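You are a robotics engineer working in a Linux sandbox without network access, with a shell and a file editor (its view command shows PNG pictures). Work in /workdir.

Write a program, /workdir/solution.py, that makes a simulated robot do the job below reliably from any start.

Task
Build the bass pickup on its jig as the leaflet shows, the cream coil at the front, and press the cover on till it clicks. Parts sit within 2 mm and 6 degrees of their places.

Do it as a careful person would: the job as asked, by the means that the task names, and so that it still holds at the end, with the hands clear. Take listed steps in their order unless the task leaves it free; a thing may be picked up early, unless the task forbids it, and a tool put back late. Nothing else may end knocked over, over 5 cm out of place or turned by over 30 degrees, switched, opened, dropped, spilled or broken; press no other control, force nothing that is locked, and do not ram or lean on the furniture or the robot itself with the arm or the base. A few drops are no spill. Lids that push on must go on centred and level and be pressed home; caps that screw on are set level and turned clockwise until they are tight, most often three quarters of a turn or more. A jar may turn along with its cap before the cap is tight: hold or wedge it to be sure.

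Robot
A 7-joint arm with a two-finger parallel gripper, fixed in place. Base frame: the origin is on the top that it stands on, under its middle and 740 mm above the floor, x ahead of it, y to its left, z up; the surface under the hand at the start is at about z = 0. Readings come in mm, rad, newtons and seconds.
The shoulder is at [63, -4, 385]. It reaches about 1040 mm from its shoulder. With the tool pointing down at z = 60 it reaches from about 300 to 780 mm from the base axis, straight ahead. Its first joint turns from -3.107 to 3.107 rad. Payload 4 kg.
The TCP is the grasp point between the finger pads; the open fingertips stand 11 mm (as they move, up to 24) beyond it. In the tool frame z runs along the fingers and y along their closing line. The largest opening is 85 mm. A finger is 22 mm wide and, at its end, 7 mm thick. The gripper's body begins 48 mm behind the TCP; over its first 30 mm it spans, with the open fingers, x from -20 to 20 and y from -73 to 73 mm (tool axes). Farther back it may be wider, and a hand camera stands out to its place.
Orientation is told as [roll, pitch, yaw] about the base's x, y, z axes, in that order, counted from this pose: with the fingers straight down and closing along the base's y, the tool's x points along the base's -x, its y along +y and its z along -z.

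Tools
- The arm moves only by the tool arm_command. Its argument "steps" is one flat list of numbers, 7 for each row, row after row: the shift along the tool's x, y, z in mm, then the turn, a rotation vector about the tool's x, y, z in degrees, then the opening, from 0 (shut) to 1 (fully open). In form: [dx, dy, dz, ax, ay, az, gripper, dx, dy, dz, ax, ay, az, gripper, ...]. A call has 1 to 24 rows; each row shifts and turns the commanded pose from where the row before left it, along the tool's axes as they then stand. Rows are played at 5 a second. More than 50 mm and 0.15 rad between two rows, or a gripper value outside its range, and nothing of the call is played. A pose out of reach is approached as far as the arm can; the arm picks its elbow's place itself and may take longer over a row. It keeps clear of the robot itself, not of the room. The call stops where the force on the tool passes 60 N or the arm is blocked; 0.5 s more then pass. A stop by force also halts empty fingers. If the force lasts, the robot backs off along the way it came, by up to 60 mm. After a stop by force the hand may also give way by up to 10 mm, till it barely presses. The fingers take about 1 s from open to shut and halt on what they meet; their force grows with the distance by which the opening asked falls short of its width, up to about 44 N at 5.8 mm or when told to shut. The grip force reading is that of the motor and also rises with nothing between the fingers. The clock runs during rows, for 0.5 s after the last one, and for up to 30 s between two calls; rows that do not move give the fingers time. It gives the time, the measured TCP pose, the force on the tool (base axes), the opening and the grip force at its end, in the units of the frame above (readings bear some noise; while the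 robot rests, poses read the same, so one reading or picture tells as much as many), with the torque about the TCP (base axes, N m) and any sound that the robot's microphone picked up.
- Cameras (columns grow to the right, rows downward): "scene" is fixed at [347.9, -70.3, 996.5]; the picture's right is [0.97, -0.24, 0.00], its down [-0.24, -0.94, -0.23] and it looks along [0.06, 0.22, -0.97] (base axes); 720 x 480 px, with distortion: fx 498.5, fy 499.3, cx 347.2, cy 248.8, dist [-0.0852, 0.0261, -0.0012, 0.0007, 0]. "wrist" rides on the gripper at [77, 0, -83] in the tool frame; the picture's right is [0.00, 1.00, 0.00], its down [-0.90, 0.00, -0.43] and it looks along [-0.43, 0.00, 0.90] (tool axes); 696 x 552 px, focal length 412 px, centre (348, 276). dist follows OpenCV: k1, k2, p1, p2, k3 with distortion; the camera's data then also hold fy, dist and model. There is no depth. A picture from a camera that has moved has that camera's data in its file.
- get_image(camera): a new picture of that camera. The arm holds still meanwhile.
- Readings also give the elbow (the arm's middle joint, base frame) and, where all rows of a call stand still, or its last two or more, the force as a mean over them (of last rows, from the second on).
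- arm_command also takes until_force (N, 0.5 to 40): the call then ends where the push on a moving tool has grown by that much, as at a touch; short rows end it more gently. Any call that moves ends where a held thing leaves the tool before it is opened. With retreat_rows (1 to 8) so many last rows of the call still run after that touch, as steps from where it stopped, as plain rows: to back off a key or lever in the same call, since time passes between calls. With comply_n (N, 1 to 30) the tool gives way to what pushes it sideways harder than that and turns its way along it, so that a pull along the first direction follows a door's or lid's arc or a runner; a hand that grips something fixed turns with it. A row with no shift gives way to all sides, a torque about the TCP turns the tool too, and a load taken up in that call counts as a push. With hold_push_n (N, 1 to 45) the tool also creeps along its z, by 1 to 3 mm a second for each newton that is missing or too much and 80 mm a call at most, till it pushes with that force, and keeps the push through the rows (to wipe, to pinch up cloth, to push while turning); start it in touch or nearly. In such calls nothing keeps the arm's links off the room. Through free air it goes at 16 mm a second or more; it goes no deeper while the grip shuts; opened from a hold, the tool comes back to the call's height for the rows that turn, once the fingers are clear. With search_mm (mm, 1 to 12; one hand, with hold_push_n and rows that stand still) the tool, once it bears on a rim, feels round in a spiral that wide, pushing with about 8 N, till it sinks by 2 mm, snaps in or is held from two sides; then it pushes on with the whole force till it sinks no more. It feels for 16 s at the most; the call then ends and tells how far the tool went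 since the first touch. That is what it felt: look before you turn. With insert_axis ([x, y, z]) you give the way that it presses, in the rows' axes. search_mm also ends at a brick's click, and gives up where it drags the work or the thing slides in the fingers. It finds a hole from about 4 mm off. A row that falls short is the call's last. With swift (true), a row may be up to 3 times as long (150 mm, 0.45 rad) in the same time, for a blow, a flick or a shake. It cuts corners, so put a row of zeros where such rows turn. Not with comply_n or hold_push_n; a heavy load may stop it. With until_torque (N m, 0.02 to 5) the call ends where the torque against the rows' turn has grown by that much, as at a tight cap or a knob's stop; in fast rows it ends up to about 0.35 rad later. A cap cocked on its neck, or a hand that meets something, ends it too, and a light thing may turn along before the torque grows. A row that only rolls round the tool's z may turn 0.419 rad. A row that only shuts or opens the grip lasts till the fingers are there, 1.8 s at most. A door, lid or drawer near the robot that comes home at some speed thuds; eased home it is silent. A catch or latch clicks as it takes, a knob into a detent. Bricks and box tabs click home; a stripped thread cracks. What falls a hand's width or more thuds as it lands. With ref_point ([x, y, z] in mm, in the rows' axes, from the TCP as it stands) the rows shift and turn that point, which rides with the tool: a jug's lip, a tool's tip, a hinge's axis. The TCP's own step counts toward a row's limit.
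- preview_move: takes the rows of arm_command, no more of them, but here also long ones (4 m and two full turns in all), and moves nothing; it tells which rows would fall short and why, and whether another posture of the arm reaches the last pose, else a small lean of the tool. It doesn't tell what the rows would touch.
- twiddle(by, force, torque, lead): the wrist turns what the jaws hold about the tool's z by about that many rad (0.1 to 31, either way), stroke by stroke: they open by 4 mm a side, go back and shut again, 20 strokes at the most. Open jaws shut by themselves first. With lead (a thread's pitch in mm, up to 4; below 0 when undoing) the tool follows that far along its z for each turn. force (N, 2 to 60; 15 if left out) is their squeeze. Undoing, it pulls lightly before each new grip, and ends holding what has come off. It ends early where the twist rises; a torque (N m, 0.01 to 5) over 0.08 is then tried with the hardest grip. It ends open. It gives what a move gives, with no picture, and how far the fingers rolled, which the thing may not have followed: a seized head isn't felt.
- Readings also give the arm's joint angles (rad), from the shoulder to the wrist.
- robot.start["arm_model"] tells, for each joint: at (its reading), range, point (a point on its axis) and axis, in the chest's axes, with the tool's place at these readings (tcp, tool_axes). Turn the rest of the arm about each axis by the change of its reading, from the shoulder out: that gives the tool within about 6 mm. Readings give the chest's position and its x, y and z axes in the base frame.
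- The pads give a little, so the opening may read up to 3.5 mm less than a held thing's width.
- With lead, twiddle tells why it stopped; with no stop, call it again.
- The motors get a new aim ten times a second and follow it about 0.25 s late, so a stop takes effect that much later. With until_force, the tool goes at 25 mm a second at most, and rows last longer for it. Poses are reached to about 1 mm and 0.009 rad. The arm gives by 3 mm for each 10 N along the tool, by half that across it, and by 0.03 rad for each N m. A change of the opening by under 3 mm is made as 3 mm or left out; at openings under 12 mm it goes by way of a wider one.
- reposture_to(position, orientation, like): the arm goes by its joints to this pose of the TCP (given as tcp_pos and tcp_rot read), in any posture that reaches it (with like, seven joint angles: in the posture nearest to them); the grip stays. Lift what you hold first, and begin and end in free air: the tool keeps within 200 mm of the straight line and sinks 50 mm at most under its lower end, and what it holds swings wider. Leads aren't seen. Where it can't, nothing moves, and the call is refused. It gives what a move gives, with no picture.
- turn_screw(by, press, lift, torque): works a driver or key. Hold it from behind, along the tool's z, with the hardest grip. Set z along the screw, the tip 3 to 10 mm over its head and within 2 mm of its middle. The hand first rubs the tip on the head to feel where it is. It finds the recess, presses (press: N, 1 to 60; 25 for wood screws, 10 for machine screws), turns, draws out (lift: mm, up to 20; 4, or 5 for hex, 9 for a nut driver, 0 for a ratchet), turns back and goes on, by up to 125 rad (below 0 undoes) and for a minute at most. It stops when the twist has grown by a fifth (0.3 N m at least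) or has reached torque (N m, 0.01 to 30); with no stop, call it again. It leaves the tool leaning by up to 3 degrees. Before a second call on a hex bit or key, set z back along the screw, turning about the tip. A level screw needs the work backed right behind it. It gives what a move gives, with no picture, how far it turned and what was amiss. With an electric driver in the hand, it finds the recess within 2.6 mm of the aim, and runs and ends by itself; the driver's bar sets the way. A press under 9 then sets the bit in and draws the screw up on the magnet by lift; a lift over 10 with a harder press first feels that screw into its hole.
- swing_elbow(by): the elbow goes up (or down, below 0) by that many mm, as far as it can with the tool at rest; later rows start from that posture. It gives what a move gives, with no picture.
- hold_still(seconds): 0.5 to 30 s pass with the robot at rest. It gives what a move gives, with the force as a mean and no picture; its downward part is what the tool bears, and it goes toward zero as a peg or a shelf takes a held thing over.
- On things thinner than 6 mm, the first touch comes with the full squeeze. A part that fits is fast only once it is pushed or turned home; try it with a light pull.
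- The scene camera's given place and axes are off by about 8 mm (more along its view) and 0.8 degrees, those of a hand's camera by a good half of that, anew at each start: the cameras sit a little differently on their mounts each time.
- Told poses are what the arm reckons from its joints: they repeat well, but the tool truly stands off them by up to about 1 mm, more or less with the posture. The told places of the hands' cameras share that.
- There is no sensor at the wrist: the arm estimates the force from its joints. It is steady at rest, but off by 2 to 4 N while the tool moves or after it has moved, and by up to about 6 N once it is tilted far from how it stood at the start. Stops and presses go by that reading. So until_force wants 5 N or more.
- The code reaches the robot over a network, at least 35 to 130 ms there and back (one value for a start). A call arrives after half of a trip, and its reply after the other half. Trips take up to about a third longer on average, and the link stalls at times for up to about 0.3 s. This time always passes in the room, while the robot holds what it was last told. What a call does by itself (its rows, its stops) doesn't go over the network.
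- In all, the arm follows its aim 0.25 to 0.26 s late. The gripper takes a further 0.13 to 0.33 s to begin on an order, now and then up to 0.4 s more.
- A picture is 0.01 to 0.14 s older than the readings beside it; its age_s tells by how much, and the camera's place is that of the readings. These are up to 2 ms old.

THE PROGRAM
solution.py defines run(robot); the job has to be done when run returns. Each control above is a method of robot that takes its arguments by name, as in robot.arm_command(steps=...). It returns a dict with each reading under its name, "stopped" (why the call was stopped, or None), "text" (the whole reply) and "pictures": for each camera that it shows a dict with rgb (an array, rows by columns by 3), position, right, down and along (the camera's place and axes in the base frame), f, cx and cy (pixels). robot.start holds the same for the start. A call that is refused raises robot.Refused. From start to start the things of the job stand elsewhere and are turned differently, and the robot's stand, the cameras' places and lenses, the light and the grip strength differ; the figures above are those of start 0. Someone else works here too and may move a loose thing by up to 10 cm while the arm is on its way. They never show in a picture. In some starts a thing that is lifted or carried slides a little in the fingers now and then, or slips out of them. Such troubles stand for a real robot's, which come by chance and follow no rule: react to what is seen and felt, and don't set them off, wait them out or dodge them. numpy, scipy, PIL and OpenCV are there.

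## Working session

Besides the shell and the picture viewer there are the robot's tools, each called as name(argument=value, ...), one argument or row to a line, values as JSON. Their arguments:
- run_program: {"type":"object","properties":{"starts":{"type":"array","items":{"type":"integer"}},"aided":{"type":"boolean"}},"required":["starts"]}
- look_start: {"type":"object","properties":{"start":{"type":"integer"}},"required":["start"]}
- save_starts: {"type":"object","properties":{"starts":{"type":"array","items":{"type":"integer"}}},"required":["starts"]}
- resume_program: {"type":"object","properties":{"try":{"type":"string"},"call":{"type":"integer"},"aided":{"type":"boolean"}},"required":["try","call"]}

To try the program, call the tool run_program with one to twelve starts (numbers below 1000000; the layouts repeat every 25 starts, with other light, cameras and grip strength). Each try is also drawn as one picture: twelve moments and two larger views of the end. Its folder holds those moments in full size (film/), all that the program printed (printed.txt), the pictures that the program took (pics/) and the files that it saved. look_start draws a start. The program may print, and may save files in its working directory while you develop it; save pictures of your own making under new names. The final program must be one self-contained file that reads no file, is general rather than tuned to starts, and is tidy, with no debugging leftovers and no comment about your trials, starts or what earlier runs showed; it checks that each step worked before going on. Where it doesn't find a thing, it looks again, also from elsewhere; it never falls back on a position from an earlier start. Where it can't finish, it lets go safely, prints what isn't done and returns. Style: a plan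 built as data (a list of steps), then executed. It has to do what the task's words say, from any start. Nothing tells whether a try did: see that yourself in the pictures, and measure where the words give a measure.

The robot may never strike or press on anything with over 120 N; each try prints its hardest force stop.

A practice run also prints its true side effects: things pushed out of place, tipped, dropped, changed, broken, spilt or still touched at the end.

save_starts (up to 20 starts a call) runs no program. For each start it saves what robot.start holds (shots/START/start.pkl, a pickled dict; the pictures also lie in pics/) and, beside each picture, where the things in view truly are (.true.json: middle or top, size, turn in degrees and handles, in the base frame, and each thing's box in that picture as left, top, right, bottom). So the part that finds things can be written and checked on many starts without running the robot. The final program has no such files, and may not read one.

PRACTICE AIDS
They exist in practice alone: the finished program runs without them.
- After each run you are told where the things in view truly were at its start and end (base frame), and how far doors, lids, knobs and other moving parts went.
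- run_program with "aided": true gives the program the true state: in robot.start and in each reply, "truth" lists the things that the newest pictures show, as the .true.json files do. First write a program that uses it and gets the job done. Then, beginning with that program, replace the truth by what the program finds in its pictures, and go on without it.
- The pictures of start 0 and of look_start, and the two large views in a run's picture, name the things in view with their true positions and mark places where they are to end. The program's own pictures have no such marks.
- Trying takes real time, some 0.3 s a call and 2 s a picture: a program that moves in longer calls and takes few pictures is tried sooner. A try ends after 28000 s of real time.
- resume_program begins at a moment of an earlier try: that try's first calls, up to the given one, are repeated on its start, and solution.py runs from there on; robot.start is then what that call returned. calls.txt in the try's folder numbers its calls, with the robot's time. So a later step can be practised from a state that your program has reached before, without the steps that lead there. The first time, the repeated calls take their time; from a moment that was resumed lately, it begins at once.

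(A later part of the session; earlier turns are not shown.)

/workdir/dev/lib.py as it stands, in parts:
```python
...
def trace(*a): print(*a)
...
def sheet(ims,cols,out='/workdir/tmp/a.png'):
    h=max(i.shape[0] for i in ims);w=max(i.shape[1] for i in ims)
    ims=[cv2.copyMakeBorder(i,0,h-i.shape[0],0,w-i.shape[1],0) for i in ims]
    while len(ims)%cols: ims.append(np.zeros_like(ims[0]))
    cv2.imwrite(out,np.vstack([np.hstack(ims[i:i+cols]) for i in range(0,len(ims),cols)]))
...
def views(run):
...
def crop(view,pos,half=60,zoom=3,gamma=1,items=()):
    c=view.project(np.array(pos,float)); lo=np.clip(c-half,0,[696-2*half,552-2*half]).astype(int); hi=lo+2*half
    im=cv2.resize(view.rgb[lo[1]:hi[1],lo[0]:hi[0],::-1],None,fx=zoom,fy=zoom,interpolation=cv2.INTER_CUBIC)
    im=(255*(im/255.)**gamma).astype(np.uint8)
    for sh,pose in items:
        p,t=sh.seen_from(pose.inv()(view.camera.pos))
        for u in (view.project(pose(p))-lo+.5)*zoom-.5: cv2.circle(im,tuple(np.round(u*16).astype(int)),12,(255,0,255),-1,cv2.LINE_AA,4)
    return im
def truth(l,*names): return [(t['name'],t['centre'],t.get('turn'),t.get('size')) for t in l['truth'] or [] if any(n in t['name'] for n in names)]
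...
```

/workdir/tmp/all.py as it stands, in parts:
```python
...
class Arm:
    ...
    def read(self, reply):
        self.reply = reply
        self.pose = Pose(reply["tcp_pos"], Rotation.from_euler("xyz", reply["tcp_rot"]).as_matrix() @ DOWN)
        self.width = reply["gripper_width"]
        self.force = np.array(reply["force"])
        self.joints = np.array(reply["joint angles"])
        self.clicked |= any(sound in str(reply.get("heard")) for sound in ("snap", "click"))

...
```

run_program(
  starts=[25,27,29,31,35,49],
  aided=true,
)

```text
start 25: the program ran to its end; ended at 381 s after 193 calls; force stops 0; side effects: none; picture: runs/023_start25/film.png
truly, at the start (base frame, mm): pickup base plate middle [604.0, 163.0, 22.0], turned 151.0 degrees; ceramic bar middle [214.0, 81.0, 5.0], turned -139.0 degrees; maple spacer middle [143.0, 305.0, 14.0], turned 8.0 degrees; cream coil middle [494.0, 333.0, 6.0], turned 1.0 degrees; maple spacer middle [133.0, 372.0, 14.0], turned 8.0 degrees; black coil middle [389.0, 322.0, 6.0], turned 36.0 degrees; pole piece middle [257.0, 321.0, 12.0], turned 22.0 degrees; pole piece middle [291.0, 153.0, 12.0], turned 144.0 degrees; pole piece middle [364.0, 389.0, 12.0], turned 21.0 degrees; pole piece middle [342.0, 94.0, 12.0], turned -95.0 degrees; pole piece middle [273.0, 106.0, 12.0], turned -124.0 degrees; pole piece middle [310.0, 388.0, 12.0], turned -11.0 degrees; pole piece middle [473.0, 385.0, 12.0], turned -45.0 degrees; pole piece middle [302.0, 313.0, 12.0], turned 65.0 degrees; pickup cover middle [517.0, 271.0, 12.0], turned -9.0 degrees; plate block middle [535.0, 158.0, 8.0], turned 31.0 degrees
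truly, at the end (base frame, mm): pickup base plate middle [320.0, 230.0, 36.0], turned 180.0 degrees; ceramic bar middle [321.0, 230.0, 34.0], turned -180.0 degrees; maple spacer middle [148.0, 259.0, 3.0], turned 14.0 degrees; cream coil middle [494.0, 333.0, 6.0], turned 1.0 degrees; maple spacer middle [133.0, 370.0, 14.0], turned 8.0 degrees; black coil middle [389.0, 322.0, 6.0], turned 36.0 degrees; pole piece middle [257.0, 321.0, 12.0], turned 22.0 degrees; pole piece middle [291.0, 153.0, 12.0], turned 144.0 degrees; pole piece middle [364.0, 389.0, 12.0], turned 21.0 degrees; pole piece middle [342.0, 94.0, 12.0], turned -95.0 degrees; pole piece middle [273.0, 106.0, 12.0], turned -124.0 degrees; pole piece middle [310.0, 388.0, 12.0], turned -11.0 degrees; pole piece middle [473.0, 385.0, 12.0], turned -45.0 degrees; pole piece middle [302.0, 313.0, 12.0], turned 65.0 degrees; pickup cover middle [517.0, 271.0, 12.0], turned -9.0 degrees; slotted block middle [138.0, 335.0, 6.0], turned 8.0 degrees
Not done: spacer into the front channel; spacer into the back channel; cream coil onto the front posts; black coil onto the back posts; pole piece into hole 1 of the cream coil; pole piece into hole 2 of the cream coil; pole piece into hole 3 of the cream coil; pole piece into hole 4 of the cream coil; pole piece into hole 1 of the black coil; pole piece into hole 2 of the black coil; pole piece into hole 3 of the black coil; pole piece into hole 4 of the black coil; cover on till it clicks

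start 27: the program ran to its end; ended at 1504 s after 859 calls; force stops 0; side effects: none; picture: runs/023_start27/film.png
truly, at the start (base frame, mm): pickup base plate middle [13.0, -687.0, 18.0], turned 31.0 degrees; ceramic bar middle [101.0, -507.0, 5.0], turned 42.0 degrees; maple spacer middle [254.0, -335.0, 14.0], turned -81.0 degrees; cream coil middle [360.0, -708.0, 6.0], turned -131.0 degrees; maple spacer middle [321.0, -324.0, 14.0], turned -81.0 degrees; black coil middle [364.0, -543.0, 6.0], turned -97.0 degrees; pole piece middle [-4.0, -292.0, 12.0], turned 144.0 degrees; pole piece middle [256.0, -633.0, 12.0], turned -131.0 degrees; pole piece middle [149.0, -639.0, 12.0], turned 67.0 degrees; pole piece middle [308.0, -533.0, 12.0], turned -103.0 degrees; pole piece middle [162.0, -291.0, 5.0], turned -180.0 degrees; pole piece middle [389.0, -476.0, 12.0], turned -49.0 degrees; pole piece middle [318.0, -569.0, 12.0], turned -164.0 degrees; pole piece middle [155.0, -562.0, 12.0], turned 159.0 degrees; pickup cover middle [222.0, -746.0, 12.0], turned -70.0 degrees; leaflet middle [518.0, -562.0, 133.0], turned -92.0 degrees
truly, at the end (base frame, mm): pickup base plate middle [230.0, -520.0, 36.0], turned 90.0 degrees; cream coil middle [219.0, -520.0, 45.0], turned -90.0 degrees; maple spacer middle [210.0, -521.0, 34.0], turned -90.0 degrees; black coil middle [242.0, -520.0, 45.0], turned -90.0 degrees; pole piece middle [242.0, -492.0, 41.0], turned 169.0 degrees; pole piece middle [219.0, -510.0, 41.0], turned -124.0 degrees; pole piece middle [219.0, -529.0, 41.0], turned 78.0 degrees; pole piece middle [242.0, -510.0, 41.0], turned 10.0 degrees; pole piece middle [219.0, -549.0, 41.0], turned -53.0 degrees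; pole piece middle [242.0, -530.0, 41.0], turned 32.0 degrees; pole piece middle [219.0, -491.0, 41.0], turned 168.0 degrees; pickup cover middle [51.0, -521.0, 12.0], turned -151.0 degrees; plate block middle [77.0, -637.0, 8.0], turned -72.0 degrees; pole block middle [132.0, -376.0, 8.0], turned -97.0 degrees; slotted block middle [288.0, -329.0, 6.0], turned -81.0 degrees; thumb screw middle [155.0, -202.0, 20.0], turned -90.0 degrees
Not done: cover on till it clicks

start 29: the program ran to its end; ended at 683 s after 356 calls; force stops 0; side effects: none; picture: runs/023_start29/film.png
truly, at the start (base frame, mm): pickup base plate middle [737.0, -238.0, 18.0], turned 142.0 degrees; ceramic bar middle [402.0, -340.0, 5.0], turned 7.0 degrees; maple spacer middle [545.0, -138.0, 14.0], turned -45.0 degrees; cream coil middle [857.0, -315.0, 6.0], turned -63.0 degrees; maple spacer middle [593.0, -90.0, 14.0], turned -45.0 degrees; black coil middle [767.0, -252.0, 6.0], turned -67.0 degrees; pole piece middle [441.0, -399.0, 12.0], turned 8.0 degrees; pole piece middle [513.0, -382.0, 12.0], turned 129.0 degrees; pole piece middle [591.0, -137.0, 21.0], turned 84.0 degrees; pole piece middle [655.0, -135.0, 12.0], turned -31.0 degrees; pole piece middle [658.0, -176.0, 12.0], turned 145.0 degrees; pole piece middle [515.0, -309.0, 12.0], turned -58.0 degrees; pole piece middle [526.0, -177.0, 12.0], turned -38.0 degrees; pole piece middle [579.0, -402.0, 12.0], turned -32.0 degrees; pickup cover middle [829.0, -420.0, 12.0], turned -40.0 degrees; thumb screw middle [359.0, -139.0, 20.0], turned -45.0 degrees
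truly, at the end (base frame, mm): pickup base plate middle [637.0, -311.0, 36.0], turned 135.0 degrees; ceramic bar middle [637.0, -312.0, 34.0], turned -45.0 degrees; maple spacer middle [546.0, -139.0, 14.0], turned -45.0 degrees; cream coil middle [857.0, -315.0, 6.0], turned -63.0 degrees; maple spacer middle [622.0, -327.0, 34.0], turned -45.0 degrees; black coil middle [768.0, -252.0, 6.0], turned -67.0 degrees; pole piece middle [441.0, -399.0, 12.0], turned 8.0 degrees; pole piece middle [513.0, -382.0, 12.0], turned 129.0 degrees; pole piece middle [593.0, -136.0, 21.0], turned 85.0 degrees; pole piece middle [655.0, -135.0, 12.0], turned -31.0 degrees; pole piece middle [658.0, -176.0, 12.0], turned 145.0 degrees; pole piece middle [515.0, -309.0, 12.0], turned -58.0 degrees; pole piece middle [526.0, -177.0, 12.0], turned -38.0 degrees; pole piece middle [579.0, -402.0, 12.0], turned -32.0 degrees; pickup cover middle [829.0, -420.0, 12.0], turned -40.0 degrees; plate block middle [725.0, -470.0, 8.0], turned -45.0 degrees
Not done: spacer into the back channel; cream coil onto the front posts; black coil onto the back posts; pole piece into hole 1 of the cream coil; pole piece into hole 2 of the cream coil; pole piece into hole 3 of the cream coil; pole piece into hole 4 of the cream coil; pole piece into hole 1 of the black coil; pole piece into hole 2 of the black coil; pole piece into hole 3 of the black coil; pole piece into hole 4 of the black coil; cover on till it clicks

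start 31: the program ran to its end; ended at 1451 s after 736 calls; force stops 0; side effects: none; picture: runs/023_start31/film.png
truly, at the start (base frame, mm): pickup base plate middle [548.0, -458.0, 26.0], turned 176.0 degrees; ceramic bar middle [477.0, -351.0, 5.0], turned 7.0 degrees; maple spacer middle [519.0, -120.0, 14.0], turned -42.0 degrees; cream coil middle [863.0, -378.0, 6.0], turned 114.0 degrees; maple spacer middle [564.0, -69.0, 14.0], turned -42.0 degrees; black coil middle [645.0, -198.0, 6.0], turned -37.0 degrees; pole piece middle [728.0, -204.0, 12.0], turned -154.0 degrees; pole piece middle [439.0, -314.0, 12.0], turned 138.0 degrees; pole piece middle [817.0, -289.0, 12.0], turned 105.0 degrees; pole piece middle [497.0, -277.0, 12.0], turned -173.0 degrees; pole piece middle [465.0, -120.0, 12.0], turned 163.0 degrees; pole piece middle [641.0, -140.0, 12.0], turned 35.0 degrees; pole piece middle [682.0, -357.0, 12.0], turned 111.0 degrees; pole piece middle [701.0, -256.0, 12.0], turned 31.0 degrees; pickup cover middle [746.0, -401.0, 12.0], turned -43.0 degrees; pole block middle [455.0, -173.0, 8.0], turned -45.0 degrees
truly, at the end (base frame, mm): pickup base plate middle [601.0, -276.0, 36.0], turned 135.0 degrees; ceramic bar middle [602.0, -276.0, 34.0], turned -45.0 degrees; cream coil middle [593.0, -284.0, 45.0], turned 135.0 degrees; maple spacer middle [587.0, -291.0, 34.0], turned -45.0 degrees; black coil middle [609.0, -267.0, 45.0], turned -45.0 degrees; pole piece middle [616.0, -274.0, 41.0], turned -43.0 degrees; pole piece middle [600.0, -291.0, 41.0], turned 154.0 degrees; pole piece middle [573.0, -264.0, 41.0], turned -164.0 degrees; pole piece middle [466.0, -96.0, 5.0], turned 173.0 degrees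; pole piece middle [587.0, -278.0, 41.0], turned 30.0 degrees; pole piece middle [589.0, -247.0, 41.0], turned 131.0 degrees; pole piece middle [603.0, -261.0, 41.0], turned -53.0 degrees; pickup cover middle [746.0, -401.0, 12.0], turned -43.0 degrees; scrap tray middle [392.0, -22.0, 11.0], turned -45.0 degrees; thumb screw middle [323.0, -104.0, 20.0], turned -45.0 degrees; thumb screw middle [292.0, -73.0, 20.0], turned -45.0 degrees
Not done: pole piece into hole 4 of the black coil; cover on till it clicks

start 35: the program ran to its end; ended at 1033 s after 555 calls; force stops 0; side effects: none; picture: runs/023_start35/film.png
truly, at the start (base frame, mm): pickup base plate middle [537.0, -445.0, 10.0], turned 74.0 degrees; ceramic bar middle [553.0, -65.0, 14.0], turned -31.0 degrees; maple spacer middle [535.0, -94.0, 14.0], turned -31.0 degrees; cream coil middle [805.0, -240.0, 6.0], turned -28.0 degrees; maple spacer middle [570.0, -36.0, 14.0], turned -31.0 degrees; black coil middle [669.0, -165.0, 6.0], turned -29.0 degrees; pole piece middle [501.0, -325.0, 12.0], turned -175.0 degrees; pole piece middle [380.0, -256.0, 12.0], turned 174.0 degrees; pole piece middle [448.0, -365.0, 12.0], turned -143.0 degrees; pole piece middle [728.0, -240.0, 12.0], turned 27.0 degrees; pole piece middle [503.0, -283.0, 12.0], turned 41.0 degrees; pole piece middle [681.0, -272.0, 12.0], turned -41.0 degrees; pole piece middle [480.0, 21.0, 12.0], turned -8.0 degrees; pole piece middle [480.0, -352.0, 12.0], turned 27.0 degrees; pickup cover middle [767.0, -377.0, 12.0], turned -38.0 degrees; slotted block middle [553.0, -65.0, 6.0], turned -31.0 degrees
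truly, at the end (base frame, mm): pickup base plate middle [602.0, -276.0, 36.0], turned 135.0 degrees; ceramic bar middle [602.0, -276.0, 34.0], turned -45.0 degrees; cream coil middle [593.0, -284.0, 45.0], turned -45.0 degrees; black coil middle [609.0, -267.0, 45.0], turned -45.0 degrees; pole piece middle [603.0, -261.0, 41.0], turned -157.0 degrees; pole piece middle [630.0, -288.0, 41.0], turned 29.0 degrees; pole piece middle [600.0, -291.0, 41.0], turned -116.0 degrees; pole piece middle [586.0, -277.0, 41.0], turned 34.0 degrees; pole piece middle [573.0, -264.0, 41.0], turned 57.0 degrees; pole piece middle [590.0, -247.0, 41.0], turned -100.0 degrees; pole piece middle [613.0, -304.0, 41.0], turned -32.0 degrees; pole piece middle [616.0, -274.0, 41.0], turned 106.0 degrees; pickup cover middle [602.0, -276.0, 41.0], turned -45.0 degrees; plate block middle [629.0, -407.0, 8.0], turned -29.0 degrees; pole block middle [455.0, -173.0, 8.0], turned -45.0 degrees; slotted block middle [553.0, -65.0, 6.0], turned -31.0 degrees
The pickup is built.

start 49: the program ran to its end; ended at 1296 s after 703 calls; force stops 0; side effects: none; picture: runs/023_start49/film.png
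truly, at the start (base frame, mm): pickup base plate middle [641.0, -496.0, 10.0], turned 156.0 degrees; ceramic bar middle [706.0, -192.0, 5.0], turned -127.0 degrees; maple spacer middle [519.0, -115.0, 14.0], turned -45.0 degrees; cream coil middle [811.0, -336.0, 6.0], turned -39.0 degrees; maple spacer middle [567.0, -66.0, 14.0], turned -45.0 degrees; black coil middle [635.0, -181.0, 6.0], turned -163.0 degrees; pole piece middle [639.0, -84.0, 12.0], turned -127.0 degrees; pole piece middle [697.0, -263.0, 12.0], turned -87.0 degrees; pole piece middle [290.0, -205.0, 12.0], turned -172.0 degrees; pole piece middle [571.0, -172.0, 12.0], turned 72.0 degrees; pole piece middle [603.0, -152.0, 12.0], turned -80.0 degrees; pole piece middle [524.0, 13.0, 12.0], turned 131.0 degrees; pole piece middle [756.0, -206.0, 12.0], turned -39.0 degrees; pole piece middle [580.0, -384.0, 12.0], turned 50.0 degrees; pickup cover middle [755.0, -368.0, 12.0], turned -51.0 degrees; pole block middle [455.0, -173.0, 8.0], turned -45.0 degrees
truly, at the end (base frame, mm): pickup base plate middle [601.0, -276.0, 36.0], turned 135.0 degrees; ceramic bar middle [602.0, -276.0, 34.0], turned 135.0 degrees; maple spacer middle [586.0, -290.0, 34.0], turned -45.0 degrees; cream coil middle [593.0, -284.0, 45.0], turned -45.0 degrees; maple spacer middle [616.0, -261.0, 34.0], turned 135.0 degrees; black coil middle [610.0, -267.0, 45.0], turned 135.0 degrees; pole piece middle [600.0, -290.0, 41.0], turned -146.0 degrees; pole piece middle [613.0, -304.0, 41.0], turned -143.0 degrees; pole piece middle [629.0, -288.0, 41.0], turned -56.0 degrees; pole piece middle [616.0, -274.0, 41.0], turned -93.0 degrees; pickup cover middle [755.0, -368.0, 12.0], turned -51.0 degrees; plate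 block middle [689.0, -435.0, 8.0], turned -45.0 degrees; leaflet middle [840.0, -84.0, 133.0], turned -50.0 degrees; slotted block middle [543.0, -91.0, 6.0], turned -45.0 degrees; pole block middle [455.0, -173.0, 8.0], turned -45.0 degrees
Not done: pole piece into hole 4 of the black coil; cover on till it clicks
```

```bash
cd /workdir && cat > dev/t2.sh <<'E'
#!/bin/bash
# t2.sh RUN FROM_DONE [TO_DONE]: trace between two DONE counts, terse
f=$(ls -d /workdir/runs/$1* | head -1)/trace.txt
awk -v a=$2 -v b=${3:-$2} '/^DONE/{n++} n>=a && n<=b' $f | awk '/^  pic/{p=$2; next} {print (p!=""? "#" p " ":"") $0; p=""}' | grep -v "${X:-ckpt\|  base\|  held\|seated\|  peck\|tucked\|  push\|arm was stopped}" | grep -v "stock ${S:-NONE}" | sed 's/; the commanded pose.*one//; s/np.float64//g; s/np.True_//g; s/np.False_/F/g; s/\([0-9]\)\.\([0-9]\)[0-9]\([ )]\)/\1.\2\3/g; s/-0\.0\([ )]\)/0\1/g; s/\([ (]\)0\.0\([ )]\)/\10\2/g; s/\([ (]\)0\.0\([ )]\)/\10\2/g; s/  */ /g; s/ held (.*) \([0-9.]* [0-9.]* [TF]\).*/ \1/; s/pole piece/pole/; s/SETBACK/!!/' | cut -c1-${W:-120}
E
chmod +x dev/t2.sh; S='\(pole\|cover\|cream\|black\|slotted\|tray\|plate\|base\)' dev/t2.sh 023_start25 2; echo; S='\(pole b\|cover\|cream\|black\|slotted\|tray\|plate\|base\)' dev/t2.sh 023_start29 2 3
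```

```text
DONE ceramic bar into the middle channel 191.7 call 101
#35 again spacer [((0.9), '(141.5 304.8 10.0 | 0 0 8.0)', )]
take spacer tool (141.5 304.8 39.7 | 0 0 -171.9) 4.9 12.5 T
 shut (0 -0.1 -0.1 | 0 0.2 -0.1) 4.8 30.5
INJ spacer 37
LOST spacer [141.6 305.2 96.6]
 stock spacer 0.9 (132.0 372.1 10.1 | 0 0 8.1)
 stock flat spacer 0.8 (144.9 270.7 1.1 | 0 0 14.1)
#40 again spacer [((0.9), '(131.9 372.0 10.1 | 0 0 8.1)', )]
take spacer tool (131.9 372.0 39.8 | 0 0 -171.8) 4.9 12.5 T
 shut (0.6 -0.3 2.6 | 0.1 -0.1 0.2) 0 22.6
 miss (0.6 -0.3 2.6 | 0.1 -0.1 0.2) 0.0
!! the fingers missed the spacer
#41 again flat spacer [((0.8), '(144.7 270.8 1.2 | 0 0 14.1)', )]
take flat spacer tool (146.1 271.1 27.3 | 0 -8.0 -165.8) 9.9 14 F
 ! 131 251.5 stopped in row 1: the held thing left the tool [] {}
#42 again flat spacer [((0.8), '(146.1 265.9 1.2 | 0 0 10.4)', )]
take flat spacer tool (161.9 268.8 26.1 | 0 0 -169.5) 9.9 17 F
 shut (0 0.6 2.2 | -0.1 0 -0.1) 0 23.5
 miss (0 0.6 2.2 | -0.1 0 -0.1) 0.0
!! the fingers missed the flat spacer
#43 again spacer [((0.7), '(131.9 375.3 10.1 | 0 0 8.1)', )]
take spacer tool (131.9 375.3 39.8 | 0 0 8.1) 4.9 12.5 T
 ! 146 286.1 stopped in row 2: the held thing left the tool [] {}
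#44 again spacer [((0.6), '(129.4 374.0 10.1 | 0 0 8.1)', )]
take spacer tool (129.4 374.0 39.8 | 0 0 8.1) 4.9 12.5 T
 shut (-0.5 -0.7 1.0 | 0 -0.1 0) 0 22.7
 miss (-0.5 -0.7 1.0 | 0 -0.1 0) 0.0
!! the fingers missed the spacer
 stock flat spacer 0.9 (147.6 259.4 1.5 | 0 0 16.1)
 stock spacer 0.6 (131.8 372.8 8.9 | 0 0 8.1)
#49 again spacer [((0.6), '(131.8 372.8 8.9 | 0 0 8.0)', )]
take spacer tool (131.7 372.8 38.6 | 0 0 -171.9) 4.9 12.5 T
 shut (-0.3 0.6 1.7 | -0.2 0 0.2) 0 23.1
 miss (-0.3 0.6 1.7 | -0.2 0 0.2) 0.0
!! the fingers missed the spacer
#50 again flat spacer [((0.9), '(147.1 259.6 1.5 | 0 0 16.1)', )]
take flat spacer tool (162.5 264.0 26.4 | 0 0 -163.8) 9.9 22 F
 shut (-1.2 0 2.2 | -0.2 -0.1 0) 0 22.5
 miss (-1.2 0 2.2 | -0.2 -0.1 0) 0.0
!! the fingers missed the flat spacer
#51 again spacer [((0.7), '(132.0 371.6 8.9 | 0 0 8.1)', )]
take spacer tool (132.0 371.6 38.6 | 0 0 8.1) 4.9 12.5 T
 shut (0 -1.4 2.0 | 0 -0.1 0) 0 23.1
 miss (0 -1.4 2.0 | 0 -0.1 0) 0.0
!! the fingers missed the spacer
 stock flat spacer 0.9 (147.5 259.3 1.5 | 0 0 14.0)

DONE ceramic bar into the middle channel 195.2 call 101
#35 again spacer [((0.8), '(544.9 -137.6 8.8 | 0 0 135.3)', )]
take spacer tool (544.8 -137.6 38.5 | 0 0 135.3) 4.9 12.5 T
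 shut (0.4 0.8 0.2 | -0.1 0 0) 5.2 34.8
INJ spacer 26
LOST spacer [ 544.9 -136.7 84.7]
 stock pole 0.7 (579.9 -402.1 -0.1 | 0 0 -44.9)
 stock pole 0.8 (515.3 -309.0 0 | 0 0 -44.9)
 stock pole 0.7 (440.9 -399.0 0.2 | 0 0 -44.9)
 stock pole 0.7 (513.6 -382.2 0 | 0 0 -44.9)
 stock spacer 0.9 (592.8 -89.5 8.8 | 0 0 -44.7)
 stock pole 0.7 (654.9 -134.5 0.1 | 0 0 -44.9)
 stock pole 0.7 (658.5 -175.9 0.2 | 0 0 -44.9)
 stock pole 0.7 (526.6 -176.4 0.2 | 0 0 -44.9)
 stock pole 0.6 (591.3 -136.6 9.1 | 0 0 -44.9)
#40 again spacer [((0.9), '(592.6 -89.3 8.8 | 0 0 135.3)', ), ((0.7), '(595.4 -92.2 8.8 | 0 0 135.3)', )]
take spacer tool (592.5 -89.3 38.5 | 0 0 135.3) 4.9 12.5 T
 shut (-0.3 0.1 0.5 | 0.1 0 -0.1) 4.8 34.1
DONE spacer into the front channel 258.2 call 132
 stock pole 0.7 (657.9 -175.7 -0.5 | 0 0 -44.9)
 stock pole 0.7 (441.4 -398.9 0.3 | 0 0 -44.9)
 stock pole 0.7 (513.9 -382.1 0 | 0 0 -44.9)
 stock pole 0.7 (654.5 -134.3 -0.4 | 0 0 -44.9)
 stock pole 0.7 (579.8 -402.2 0 | 0 0 -44.9)
 stock pole 0.6 (515.6 -309.0 -0.2 | 0 0 -44.9)
 stock pole 0.6 (591.1 -136.2 8.5 | 0 0 -44.9)
 stock pole 0.6 (526.6 -176.4 0 | 0 0 -44.9)
!! no spacer is in sight
 stock spacer 0.6 (542.8 -141.9 10.1 | 0 0 -44.7)
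 stock pole 0.7 (658.4 -175.9 -0.1 | 0 0 -44.9)
 stock pole 0.7 (441.0 -399.1 0 | 0 0 -44.9)
 stock pole 0.7 (654.9 -134.4 0 | 0 0 -44.9)
 stock pole 0.7 (579.6 -402.2 0 | 0 0 -44.9)
 stock pole 0.7 (513.7 -382.2 0.1 | 0 0 -44.9)
 stock pole 0.6 (515.3 -308.9 -0.2 | 0 0 -44.9)
 stock pole 0.6 (526.6 -176.2 0 | 0 0 -44.9)
 stock pole 0.6 (591.5 -136.5 8.8 | 0 0 -44.9)
#67 again spacer []
!! the spacer is not where it was
 stock pole 0.7 (441.0 -399.1 0 | 0 0 -44.9)
 stock pole 0.7 (579.6 -402.2 0 | 0 0 -44.9)
 stock pole 0.7 (513.7 -382.2 0.1 | 0 0 -44.9)
 stock pole 0.6 (515.3 -308.9 -0.2 | 0 0 -44.9)
 stock pole 0.7 (654.8 -134.3 -0.5 | 0 0 -44.9)
 stock pole 0.6 (658.3 -175.8 -0.4 | 0 0 -44.9)
 stock pole 0.6 (526.7 -176.1 0.1 | 0 0 -44.9)
 stock pole 0.6 (591.6 -136.2 9.0 | 0 0 -44.9)
 stock spacer 0.5 (543.3 -139.4 8.2 | 0 0 -44.7)
 stock pole 0.7 (513.8 -382.2 0 | 0 0 -44.9)
 stock pole 0.7 (526.7 -176.1 0.1 | 0 0 -44.9)
 stock pole 0.7 (591.5 -136.1 8.8 | 0 0 -44.9)
 stock pole 0.6 (580.0 -402.2 -0.1 | 0 0 -44.9)
 stock pole 0.6 (441.2 -398.9 -0.1 | 0 0 -44.9)
 stock pole 0.6 (515.5 -309.2 -0.2 | 0 0 -44.9)
 stock pole 0.6 (654.9 -134.0 -0.4 | 0 0 -44.9)
 stock pole 0.6 (658.3 -175.6 -0.4 | 0 0 -44.9)
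#84 again spacer []
take spacer tool (543.3 -139.3 37.9 | 0 0 135.2) 4.9 12.5 T
 shut (-1.4 0.8 2.9 | 0 0 -0.3) 0 26.8
 miss (-1.4 0.8 2.9 | 0 0 -0.3) 0.0
!! the fingers missed the spacer
#85 again spacer []
take spacer tool (549.0 -145.0 37.9 | 0 0 135.2) 4.9 12.5 T
 shut (-1.3 0.2 3.2 | -0.1 -0.2 -0.1) 0 27.1
 miss (-1.3 0.2 3.2 | -0.1 -0.2 -0.1) 0.0
!! the fingers missed the spacer
 stock spacer 0.5 (543.3 -139.4 8.2 | 0 0 -44.7)
 stock pole 0.7 (513.8 -382.2 0 | 0 0 -44.9)
 stock pole 0.6 (580.0 -402.2 -0.1 | 0 0 -44.9)
 stock pole 0.6 (441.2 -398.9 -0.1 | 0 0 -44.9)
 stock pole 0.6 (515.5 -309.2 -0.2 | 0 0 -44.9)
 stock pole 0.7 (654.7 -134.1 -0.5 | 0 0 -44.9)
 stock pole 0.7 (526.6 -176.4 0.1 | 0 0 -44.9)
 stock pole 0.6 (593.7 -134.9 8.8 | 0 0 -44.9)
 stock pole 0.6 (658.1 -175.5 -0.1 | 0 0 -44.9)
#90 again spacer []
take spacer tool (537.6 -133.7 37.9 | 0 0 135.2) 4.9 12.5 T
 shut (-1.1 0.9 2.4 | -0.1 0 0) 4.8 33.6
 ! 244 468.9 stopped in row 3: the held thing left the tool [] {}
LOST spacer [ 537.6 -133.6 54.1]
 stock pole 0.7 (513.8 -382.2 0 | 0 0 -44.9)
 stock pole 0.6 (580.0 -402.2 -0.1 | 0 0 -44.9)
 stock pole 0.6 (441.2 -398.9 -0.1 | 0 0 -44.9)
 stock pole 0.6 (515.5 -309.2 -0.2 | 0 0 -44.9)
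 stock pole 0.7 (526.6 -176.1 0.3 | 0 0 -44.9)
 stock pole 0.7 (654.9 -134.3 0.2 | 0 0 -44.9)
 stock pole 0.6 (593.3 -135.2 9.0 | 0 0 -44.9)
 stock pole 0.6 (658.2 -175.7 0.2 | 0 0 -44.9)
 stock pole 0.7 (658.3 -175.9 -0.2 | 0 0 -44.9)
 stock pole 0.7 (513.8 -382.2 0.1 | 0 0 -44.9)
 stock pole 0.7 (654.8 -134.4 -0.4 | 0 0 -44.9)
 stock pole 0.7 (440.9 -399.0 -0.3 | 0 0 -44.9)
 stock pole 0.7 (579.9 -402.2 0 | 0 0 -44.9)
 stock pole 0.6 (515.3 -309.0 -0.1 | 0 0 -44.9)
 stock pole 0.6 (593.5 -135.4 8.7 | 0 0 -44.9)
 stock pole 0.6 (526.3 -176.4 -0.1 | 0 0 -44.9)
!! no spacer is in sight
 stock pole 0.7 (658.2 -175.8 -0.1 | 0 0 -44.9)
 stock pole 0.7 (654.7 -134.4 0 | 0 0 -44.9)
 stock pole 0.7 (441.0 -398.8 0 | 0 0 -44.9)
 stock pole 0.6 (513.7 -382.1 0.2 | 0 0 -44.9)
 stock pole 0.6 (526.6 -176.3 0.3 | 0 0 -44.9)
 stock pole 0.6 (579.8 -402.1 0.1 | 0 0 -44.9)
 stock pole 0.6 (515.4 -309.0 -0.2 | 0 0 -44.9)
 stock pole 0.6 (593.3 -135.5 8.8 | 0 0 -44.9)
!! no spacer is in sight
 stock pole 0.7 (513.6 -382.2 0 | 0 0 -44.9)
 stock pole 0.7 (441.0 -399.1 0.3 | 0 0 -44.9)
 stock pole 0.7 (579.8 -402.2 0 | 0 0 -44.9)
 stock pole 0.6 (658.4 -175.7 -0.3 | 0 0 -44.9)
 stock pole 0.6 (526.6 -176.2 0 | 0 0 -44.9)
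 stock pole 0.6 (515.2 -309.0 -0.3 | 0 0 -44.9)
 stock pole 0.6 (593.4 -135.1 8.5 | 0 0 -44.9)
 stock pole 0.6 (655.0 -134.5 0 | 0 0 -44.9)
!! no spacer is in sight
 stock pole 0.7 (658.1 -175.6 -0.2 | 0 0 -44.9)
 stock pole 0.7 (513.6 -382.3 0.2 | 0 0 -44.9)
 stock pole 0.7 (441.2 -399.1 0.5 | 0 0 -44.9)
 stock pole 0.7 (654.6 -134.1 -0.3 | 0 0 -44.9)
 stock pole 0.7 (579.6 -402.2 0.3 | 0 0 -44.9)
 stock pole 0.6 (515.4 -309.2 -0.1 | 0 0 -44.9)
 stock pole 0.6 (593.3 -135.3 8.7 | 0 0 -44.9)
 stock pole 0.6 (526.4 -176.5 0.1 | 0 0 -44.9)
!! no spacer is in sight
```

```bash
cd /workdir && cat > tmp/l1.py <<'E'
exec(open('/workdir/dev/lib.py').read())
V,L=views('023_start25')
ims=[]
for k in (35,40,43,44):
    print(k,truth(L[k],'spacer'),L[k]['reply']['gripper_width'],L[k]['reply']['force'])
    ims.append(crop(V[k],(141.5,304.8,15) if k==35 else (132,372,15),130,1.6))
V,L=views('023_start29')
for k in (35,38,67,84):
    print(k,truth(L[k],'spacer'))
    ims.append(crop(V[k],(545,-138,15),130,1.6))
sheet(ims,4)
E
python tmp/l1.py; sed -n '120,132p' runs/023_start25/calls.txt | cut -c1-220
```

```text
35 [('maple spacer', [143.0, 305.0, 14.0], None, [81.0, 5.0, 10.0]), ('maple spacer', [133.0, 372.0, 14.0], None, [81.0, 5.0, 10.0])] 85.2 [1.4, -1.1, -0.5]
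40 [('maple spacer', [146.0, 271.0, 3.0], None, [81.0, 5.0, 10.0]), ('maple spacer', [133.0, 372.0, 14.0], None, [81.0, 5.0, 10.0])] 85.2 [-0.2, 1.2, -0.2]
43 [('maple spacer', [148.0, 260.0, 3.0], None, [81.0, 5.0, 10.0]), ('maple spacer', [133.0, 374.0, 14.0], None, [81.0, 5.0, 10.0])] 85.2 [0.5, 0.2, -0.5]
44 [('maple spacer', [148.0, 260.0, 3.0], None, [81.0, 5.0, 10.0]), ('maple spacer', [133.0, 373.0, 14.0], None, [81.0, 5.0, 10.0])] 84.9 [-0.9, -0.4, 1.8]
35 [('maple spacer', [545.0, -138.0, 14.0], None, [81.0, 5.0, 10.0]), ('maple spacer', [593.0, -90.0, 14.0], None, [81.0, 5.0, 10.0])]
38 [('maple spacer', [543.0, -139.0, 14.0], None, [81.0, 5.0, 10.0]), ('maple spacer', [593.0, -90.0, 14.0], None, [81.0, 5.0, 10.0])]
67 [('maple spacer', [543.0, -139.0, 14.0], None, [81.0, 5.0, 10.0]), ('maple spacer', [622.0, -327.0, 34.0], None, [81.0, 5.0, 10.0])]
84 [('maple spacer', [543.0, -139.0, 14.0], None, [81.0, 5.0, 10.0]), ('maple spacer', [622.0, -327.0, 34.0], None, [81.0, 5.0, 10.0])]
120 227.4 s arm_command
121 227.5 s get_image
122 230.8 s arm_command
123 233.0 s arm_command
124 234.6 s arm_command
125 237.2 s arm_command
126 239.4 s arm_command
127 243.0 s arm_command
128 243.1 s get_image
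129 247.7 s arm_command
130 249.8 s arm_command
131 251.5 s arm_command
132 254.9 s arm_command
```

View /workdir/tmp/a.png

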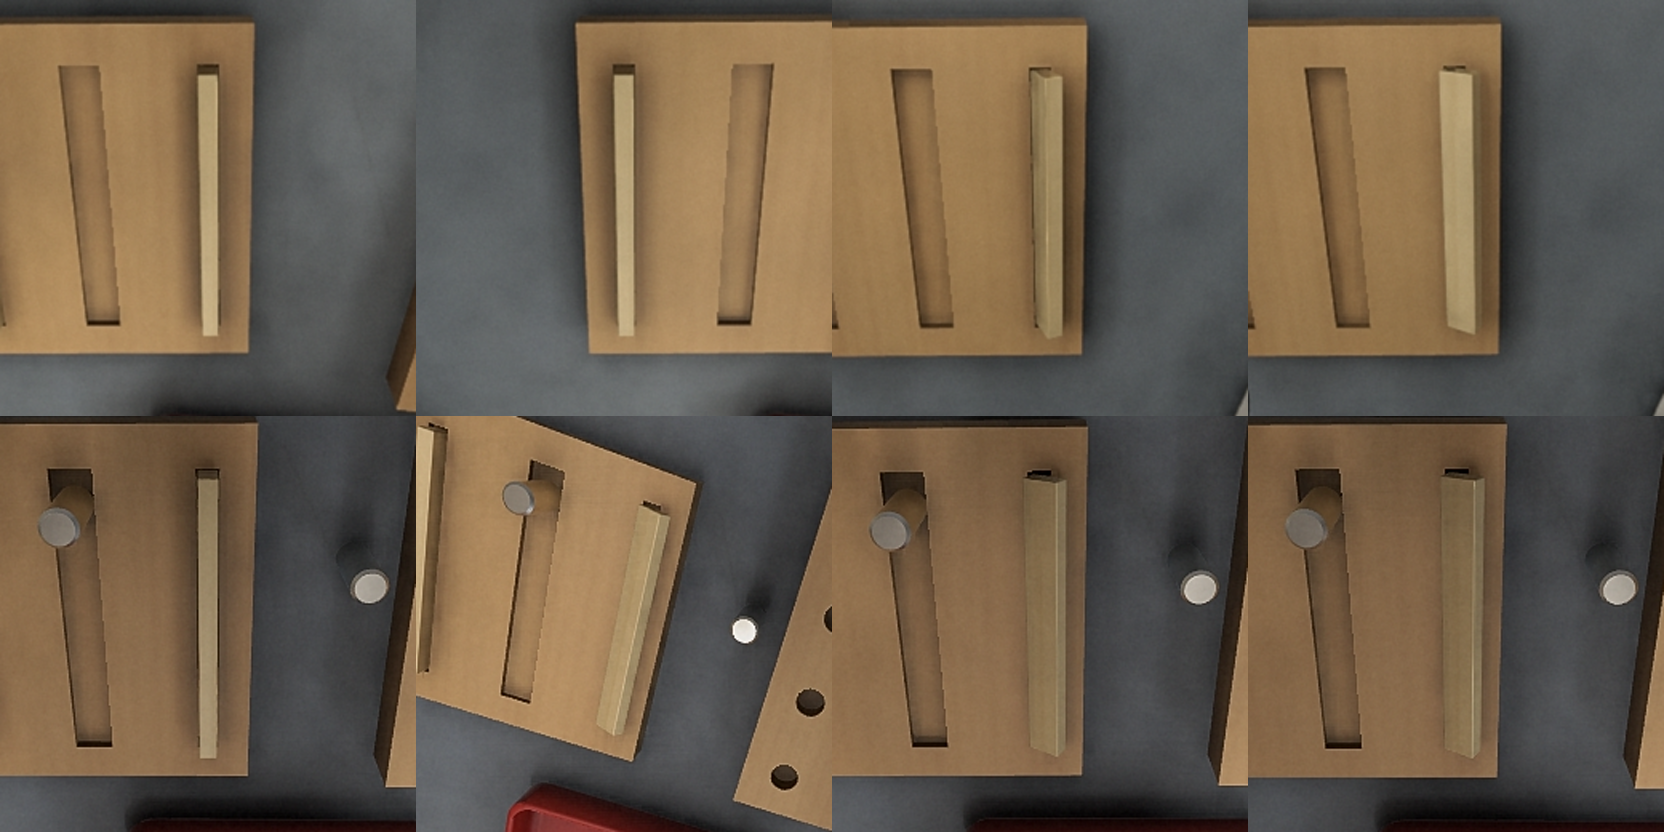

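```bash
cd /workdir && for d in runs/02[123]_*; do f=$d/trace.txt; echo -n "$(basename $d) jigz $(grep '^jig' $f | awk '{print $4}') mz $(grep '^jig' $f | sed 's/.*mount (//' | awk '{print $3}') spacer $(grep 'stock spacer' $f | head -2| awk '{printf "%s ", $6}') shut $(grep -A1 '^take spacer' $f | grep shut | head -2 | awk '{printf "%s ", $4}') tucked $(grep tucked $f | tr -d '[]' | awk '{printf "%s ", $4}') cover $(grep push $f | tr -d '[]' | awk '{printf "%s ", $4}' | awk '{print $2, $NF}')"; echo; done
```

```text
021_start9 jigz -0.27 mz 4.32 spacer 8.46 8.37  shut 0.10 -0.01  tucked 0. 0.15 -0.19  cover 1.63 0.53
022_start1 jigz 0.20 mz -3.50 spacer 9.30 9.33  shut -0.11 -0.66  tucked 0.3 -0.06 0.16  cover 1.52 0.32
022_start11 jigz 0.19 mz 1.80 spacer 8.80 8.71  shut -0.52 -0.09  tucked 0.36 0.31 0.08  cover 1.7 0.2
022_start15 jigz -0.18 mz -6.02 spacer 8.71 8.59  shut -0.53 -0.35  tucked 0.37 -0.13 0.39  cover 1.73 -0.17
022_start16 jigz 0.07 mz -2.36 spacer 8.66 8.66  shut 0.59 0.02  tucked -1.11 0.59 -0.03  cover 1.71 -0.09
022_start17 jigz -0.45 mz -2.25 spacer 8.28 8.25  shut 0.34 0.13  tucked 0.29 0.16 0.02  cover 1.69 0.39
022_start18 jigz 0.60 mz 3.60 spacer 9.53 9.40  shut 0.04 0.27  tucked -0.16 0.37 -0.45  cover 1.5 0.2
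022_start19 jigz -1.08 mz -3.91 spacer 7.91 8.57  shut 0.17 0.06  tucked -0.11 0.44 0.28  cover 1.53 -0.87
022_start20 jigz -0.61 mz 1.58 spacer 8.03 8.49  shut 0.19 0.48  tucked 0.16 0.41 0.19  cover 1.64 0.04
022_start21 jigz 0.54 mz 5.50 spacer 8.93 9.17  shut 0.11 -0.23  tucked 0.13 0.15 -0.63  cover 1.53 0.33
022_start22 jigz -0.19 mz -10.63 spacer 8.58 8.56  shut 0.08 -0.85  tucked -0.4 -0.21 0.51  cover 1.64 -2.56
022_start23 jigz 0.53 mz 2.36 spacer 9.49 9.35  shut -0.30 0.07  tucked -0.16 -0.01 -0.52  cover 1.17 0.17
022_start5 jigz -0.39 mz -10.59 spacer 8.66 8.60  shut 0.25 0.10  tucked -0.11 0.52 0.15  cover 1.58 0.08
023_start25 jigz 1.50 mz -9.86 spacer 10.28 9.98  shut -0.12 2.67  tucked -0.29  cover 
023_start27 jigz 0.01 mz -3.51 spacer 8.23 8.28  shut -0.39 -0.86  tucked 0.24 -0. -0.41  cover 
023_start29 jigz 0.13 mz 2.63 spacer 8.88 8.93  shut 0.24 0.50  tucked -0.42 0.29  cover 
023_start31 jigz -1.42 mz -0.01 spacer 7.21 7.15  shut 0.42 0.35  tucked -0.38 -0.12 0.05  cover 
023_start35 jigz 0.01 mz -0.01 spacer 8.97 9.35  shut -0.62 -0.53  tucked -0.52 0.24 -0.4  cover 1.42 -0.08
023_start49 jigz 0.28 mz -9.60 spacer 8.65 8.40  shut 0.26 -0.01  tucked 0.16 0.4 -0.2  cover 
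```

```bash
cd /workdir && export S='\(pole b\|cover\|cream\|black\|slotted\|tray\|plate\|base\|pole piece 0.[678]\|bar\|spacer\)'; X='ckpt\|  base\|  held\|seated\|  peck\|tucked\|  push\|arm was stopped\|again\|  shut\|LOST' W=105 dev/t2.sh 023_start27 6 14 | head -150
```

```text
DONE black coil onto the back posts 652.5 call 337
take pole tool (308.4 -533.2 37.6 | 0 0 110.0) 9.5 22 T
INJ pole 25
 stock lying pole 0.5 (163.5 -290.6 -0.9 | 0 0 -89.8)
 stock lying pole 0.6 (291.1 -543.1 0.1 | 0 0 31.2)
take pole tool (155.0 -561.2 36.7 | 0 0 100.0) 9.5 22 T
DONE pole into hole 1 of the cream coil 702.4 call 368
take pole tool (318.1 -568.8 37.4 | 0 0 110.0) 9.5 22 T
INJ pole 38
 stock lying pole 0.5 (163.5 -290.6 -0.9 | 0 0 -89.8)
 stock lying pole 0.6 (291.2 -543.2 -1.0 | 0 0 30.0)
 stock lying pole 0.5 (301.0 -561.8 -0.6 | 0 0 -17.1)
take pole tool (256.7 -632.3 37.4 | 0 0 110.0) 9.5 22 T
DONE pole into hole 2 of the cream coil 752.2 call 399
take pole tool (149.8 -638.7 36.4 | 0 0 100.0) 9.5 22 T
INJ pole 26
 stock lying pole 0.5 (163.5 -290.6 -0.9 | 0 0 -89.8)
 stock lying pole 0.6 (291.2 -543.2 -1.0 | 0 0 30.0)
 stock lying pole 0.5 (301.0 -561.8 -0.6 | 0 0 -17.1)
take pole tool (148.9 -641.0 37.5 | 0 0 100.0) 9.5 22 T
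DONE pole into hole 3 of the cream coil 803.6 call 430
take pole tool (389.2 -476.0 37.1 | 0 0 120.0) 9.5 22 T
INJ pole 22
 stock lying pole 0.5 (163.5 -290.6 -0.9 | 0 0 -89.8)
 stock lying pole 0.6 (290.8 -543.3 -0.2 | 0 0 32.2)
 stock lying pole 0.5 (300.7 -561.8 0 | 0 0 -20.9)
take pole tool (386.2 -474.3 36.7 | 0 0 120.0) 9.5 22 T
DONE pole into hole 4 of the cream coil 853.2 call 461
take pole tool (-4.0 -291.8 36.7 | 0 0 80.0) 9.5 22 T
DONE pole into hole 1 of the black coil 878.8 call 474
take lying pole tool (305.6 -537.1 26.2 | 0 40.0 25.1) 9.5 14 F
aside (330.1 -519.8 0 | 0 0 87.4)
 down [ 0 0.7 -0.35] [ 4.4 -1.2 -1.5]
take lying pole tool (330.9 -497.1 23.3 | 0 55.0 88.0) 9.5 22 F
aside (330.1 -479.8 0 | 0 0 59.3)
 down [-0.9 -1.3 0.4 ] [-0.3 0.3 1.2]
take pole tool (328.8 -481.7 37.5 | 0 0 120.0) 9.5 22 T
DONE pole into hole 2 of the black coil 971.1 call 510
!! the lying pole is not where it was
 stock lying pole 0.5 (163.5 -290.6 -0.9 | 0 0 -89.8)
 stock lying pole 0.5 (300.8 -561.5 0.4 | 0 0 -19.3)
take lying pole tool (300.8 -561.6 25.4 | 0 0 161.1) 9.5 22 F
aside (330.1 -539.8 0 | 0 0 -93.4)
 down [ 0.9 0 0.62] [ 1.1 1.8 -1.3]
take lying pole tool (331.0 -519.4 23.3 | 0 55.0 92.5) 9.5 22 F
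aside (350.1 -499.8 0 | 0 0 -119.8)
 down [ 0.5 -0.3 2.84] [ 0.4 -2.1 -1.2]
take pole tool (350.2 -499.8 37.5 | 0 0 120.0) 9.5 22 T
DONE pole into hole 3 of the black coil 1055.2 call 555
take lying pole tool (161.7 -290.4 24.0 | 0 0 91.7) 9.5 22 F
aside (50.1 -419.8 0 | 0 0 -91.3)
 down [0 0.3 -0.38] [ 1.4 -0.7 -2.8]
take lying pole tool (50.4 -427.3 26.5 | 0 -35.0 90.5) 9.5 22 F
aside (50.1 -439.8 0 | 0 0 -61.2)
 down [ 0.5 -0.2 -1.04] [3.3 0.6 0.8]
take pole tool (50.4 -439.8 37.5 | 0 0 90.0) 9.5 22 T
DONE pole into hole 4 of the black coil 1127.1 call 590
take cover tool (222.7 -745.1 28.1 | 0 7.9 109.6) 54.6 67 T
INJ cover 39
view_of no free way for the arm
take cover tool (218.8 -743.6 27.6 | 0 7.9 113.8) 54.6 67 T
!! the cover does not go in
!! the cover does not go in
!! the cover does not go in
!! the cover does not go in
!! the cover does not go in
!! the cover does not go in
!! the cover does not go in
!! the cover does not go in
aside (50.1 -519.8 0 | 0 0 -151.0)
 down [-0.4 -0.8 4.41] [ 0.2 -0.3 -2.8]
```

```bash
cd /workdir && X='ckpt\|arm was stopped\|stock' W=115 dev/t2.sh 023_start27 14 14 | head -48; echo; export S='\(pole b\|cover\|cream\|black\|slotted\|tray\|plate\|base\|pole piece 0.[678]\|bar\|spacer\)'; X='ckpt\|  base\|  held\|seated\|  peck\|tucked\|  push\|arm was stopped\|again\|LOST' W=105 dev/t2.sh 023_start31 13 14 | head -50
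```

```text
DONE pole into hole 4 of the black coil 1127.1 call 590
#165 again cover [((0.8), '(222.9 -745.8 -0.1 | 0 0 109.6)', )]
take cover tool (222.7 -745.1 28.1 | 0 7.9 109.6) 54.6 67 T
 shut (0.4 -0.2 0.4 | -0.1 0 -0.3) 54.4 36.7
INJ cover 39
LOST cover [ 222.3 -743.2 81.8]
view_of no free way for the arm
#169 again cover [((0.8), '(219.1 -744.3 -0.5 | 0 0 113.8)', )]
take cover tool (218.8 -743.6 27.6 | 0 7.9 113.8) 54.6 67 T
 shut (-0.2 -0.2 0.3 | 0 0 0.2) 54.4 36.2
#170 held (1.5 0 0 | 0 -1.4 0) 0.35
 base [ 0.1 -0.1 -0.14] (0.1 0.1 -0.1 | 0 0 0.2) 0.60
 peck (0, 0) [0 -0.9 7.73] [ 0.9 1.2 -0.8]
 peck (-0.7, 0) [-0.1 -0.4 7.83] [ 1.5 -1.8 -0.7]
 peck (0.7, 0) [ 0.4 -1.1 7.53] [-0.1 0.5 -0.3]
 peck (0, 0.6) [ 0.6 -1.1 7.43] [ 2.3 0.2 -0.9]
 peck (0, -0.6) [-0.5 -0.6 7.73] [ 3.6 1.2 -1. ]
 peck (-1.4, 0) [0 -0.3 9.33] [ 2.4 -3.1 -5.2]
 peck (1.4, 0) [ 0.1 -1.1 7.73] [ 1.3 0.3 -2. ]
 peck (-0.8, 0.7) [ 0.2 -0.3 7.33] [ 2.4 -4.2 -2.4]
 peck (-0.8, -0.7) [-0.6 -0.3 7.23] [ 3.1 -3. -1.4]
 peck (0.8, 0.7) [ 0.1 -1.6 7.73] [ 0.1 -0.1 -1.2]
 peck (0.8, -0.7) [ 0.1 -1.4 7.63] [ 2.8 -0.7 -2.3]
 peck (-2.2, 0) [0 0.4 8.33] [ 1.6 -3.4 -2.8]
 peck (2.2, 0) [ 0.3 -1.3 7.53] [ 2.2 -0.7 0.4]
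!! the cover does not go in
#171 held (-0.5 -0.4 -1.4 | 0.1 0 0) 0.40
 base [ 0.1 -0.1 -0.12] (0.2 0.3 -0.1 | 0 0 0.2) 0.68
 peck (0, 0) [ 0 -0.4 6.22] [ 1.8 -2.4 -1.3]
 peck (-0.7, 0) [-0.2 0.3 6.02] [ 1.4 -0.1 -1.8]
 peck (0.7, 0) [-0.2 -0.7 6.32] [ 1. 0.9 -0.4]
 peck (0, 0.6) [0 -0.6 6.12] [ 2.2 -0.1 -1. ]
 peck (0, -0.6) [-0.3 0.2 6.02] [ 2.3 -0.2 -1.4]
 peck (-1.4, 0) [-0.5 0.3 6.22] [ 1.2 -6.3 -0.6]
 peck (1.4, 0) [-0.6 -1.4 6.02] [ 2.5 0.9 -3.2]
 peck (-0.8, 0.7) [0.2 0.5 6.22] [ 2.8 -1.1 -0.7]
 peck (-0.8, -0.7) [-0.7 0.6 6.12] [ 1.7 0.1 -1.5]
 peck (0.8, 0.7) [ 0.2 -0.9 6.22] [ 1.6 0.2 -2.7]
 peck (0.8, -0.7) [0 -1.2 6.12] [ 2.6 0.2 -1.3]
 peck (-2.2, 0) [-0.8 0.6 6.52] [ 1.6 -3.2 -1.7]
 peck (2.2, 0) [-0.6 -1.2 7.52] [ 2.6 -1.7 -2.8]
!! the cover does not go in
#172 held (4.3 -0.3 0.6 | 0 0 0) 0.55
 base [ 0.2 0 -0.08] (0 0.3 0 | 0 0 0.4) 0.66
 peck (0, 0) [ 0.5 0 23.36] [ 1.5 0.1 -1.1]
 peck (-0.7, 0) [-0.1 0.5 22.56] [ 1.8 -0.3 -2.8]
 peck (0.7, 0) [ 0.6 -0.9 21.66] [ 0.8 0.3 -1.1]
 peck (0, 0.6) [ 0.8 -0.2 20.96] [ 1.6 -0.5 -4. ]

DONE pole into hole 3 of the black coil 1135.2 call 581
 stock lying pole 0.5 (466.5 -96.0 -1.6 | 0 0 77.6)
!! no way to grasp the lying pole
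 stock lying pole 0.5 (467.4 -96.0 -0.7 | 0 0 76.2)
!! no way to grasp the lying pole
 stock lying pole 0.5 (465.5 -95.8 -1.8 | 0 0 81.4)
!! no way to grasp the lying pole
 stock lying pole 0.5 (465.6 -95.9 -1.8 | 0 0 81.9)
!! no way to grasp the lying pole
 stock lying pole 0.5 (465.6 -95.8 -1.3 | 0 0 82.3)
!! no way to grasp the lying pole
 stock lying pole 0.5 (465.7 -96.0 -1.9 | 0 0 81.8)
!! no way to grasp the lying pole
 stock lying pole 0.5 (466.7 -95.9 -1.3 | 0 0 76.8)
!! no way to grasp the lying pole
 stock lying pole 0.5 (467.6 -96.1 -0.8 | 0 0 82.2)
!! no way to grasp the lying pole
 stock lying pole 0.5 (465.9 -95.9 -1.9 | 0 0 79.8)
!! no way to grasp the lying pole
 stock lying pole 0.5 (467.3 -96.1 -1.4 | 0 0 82.4)
```

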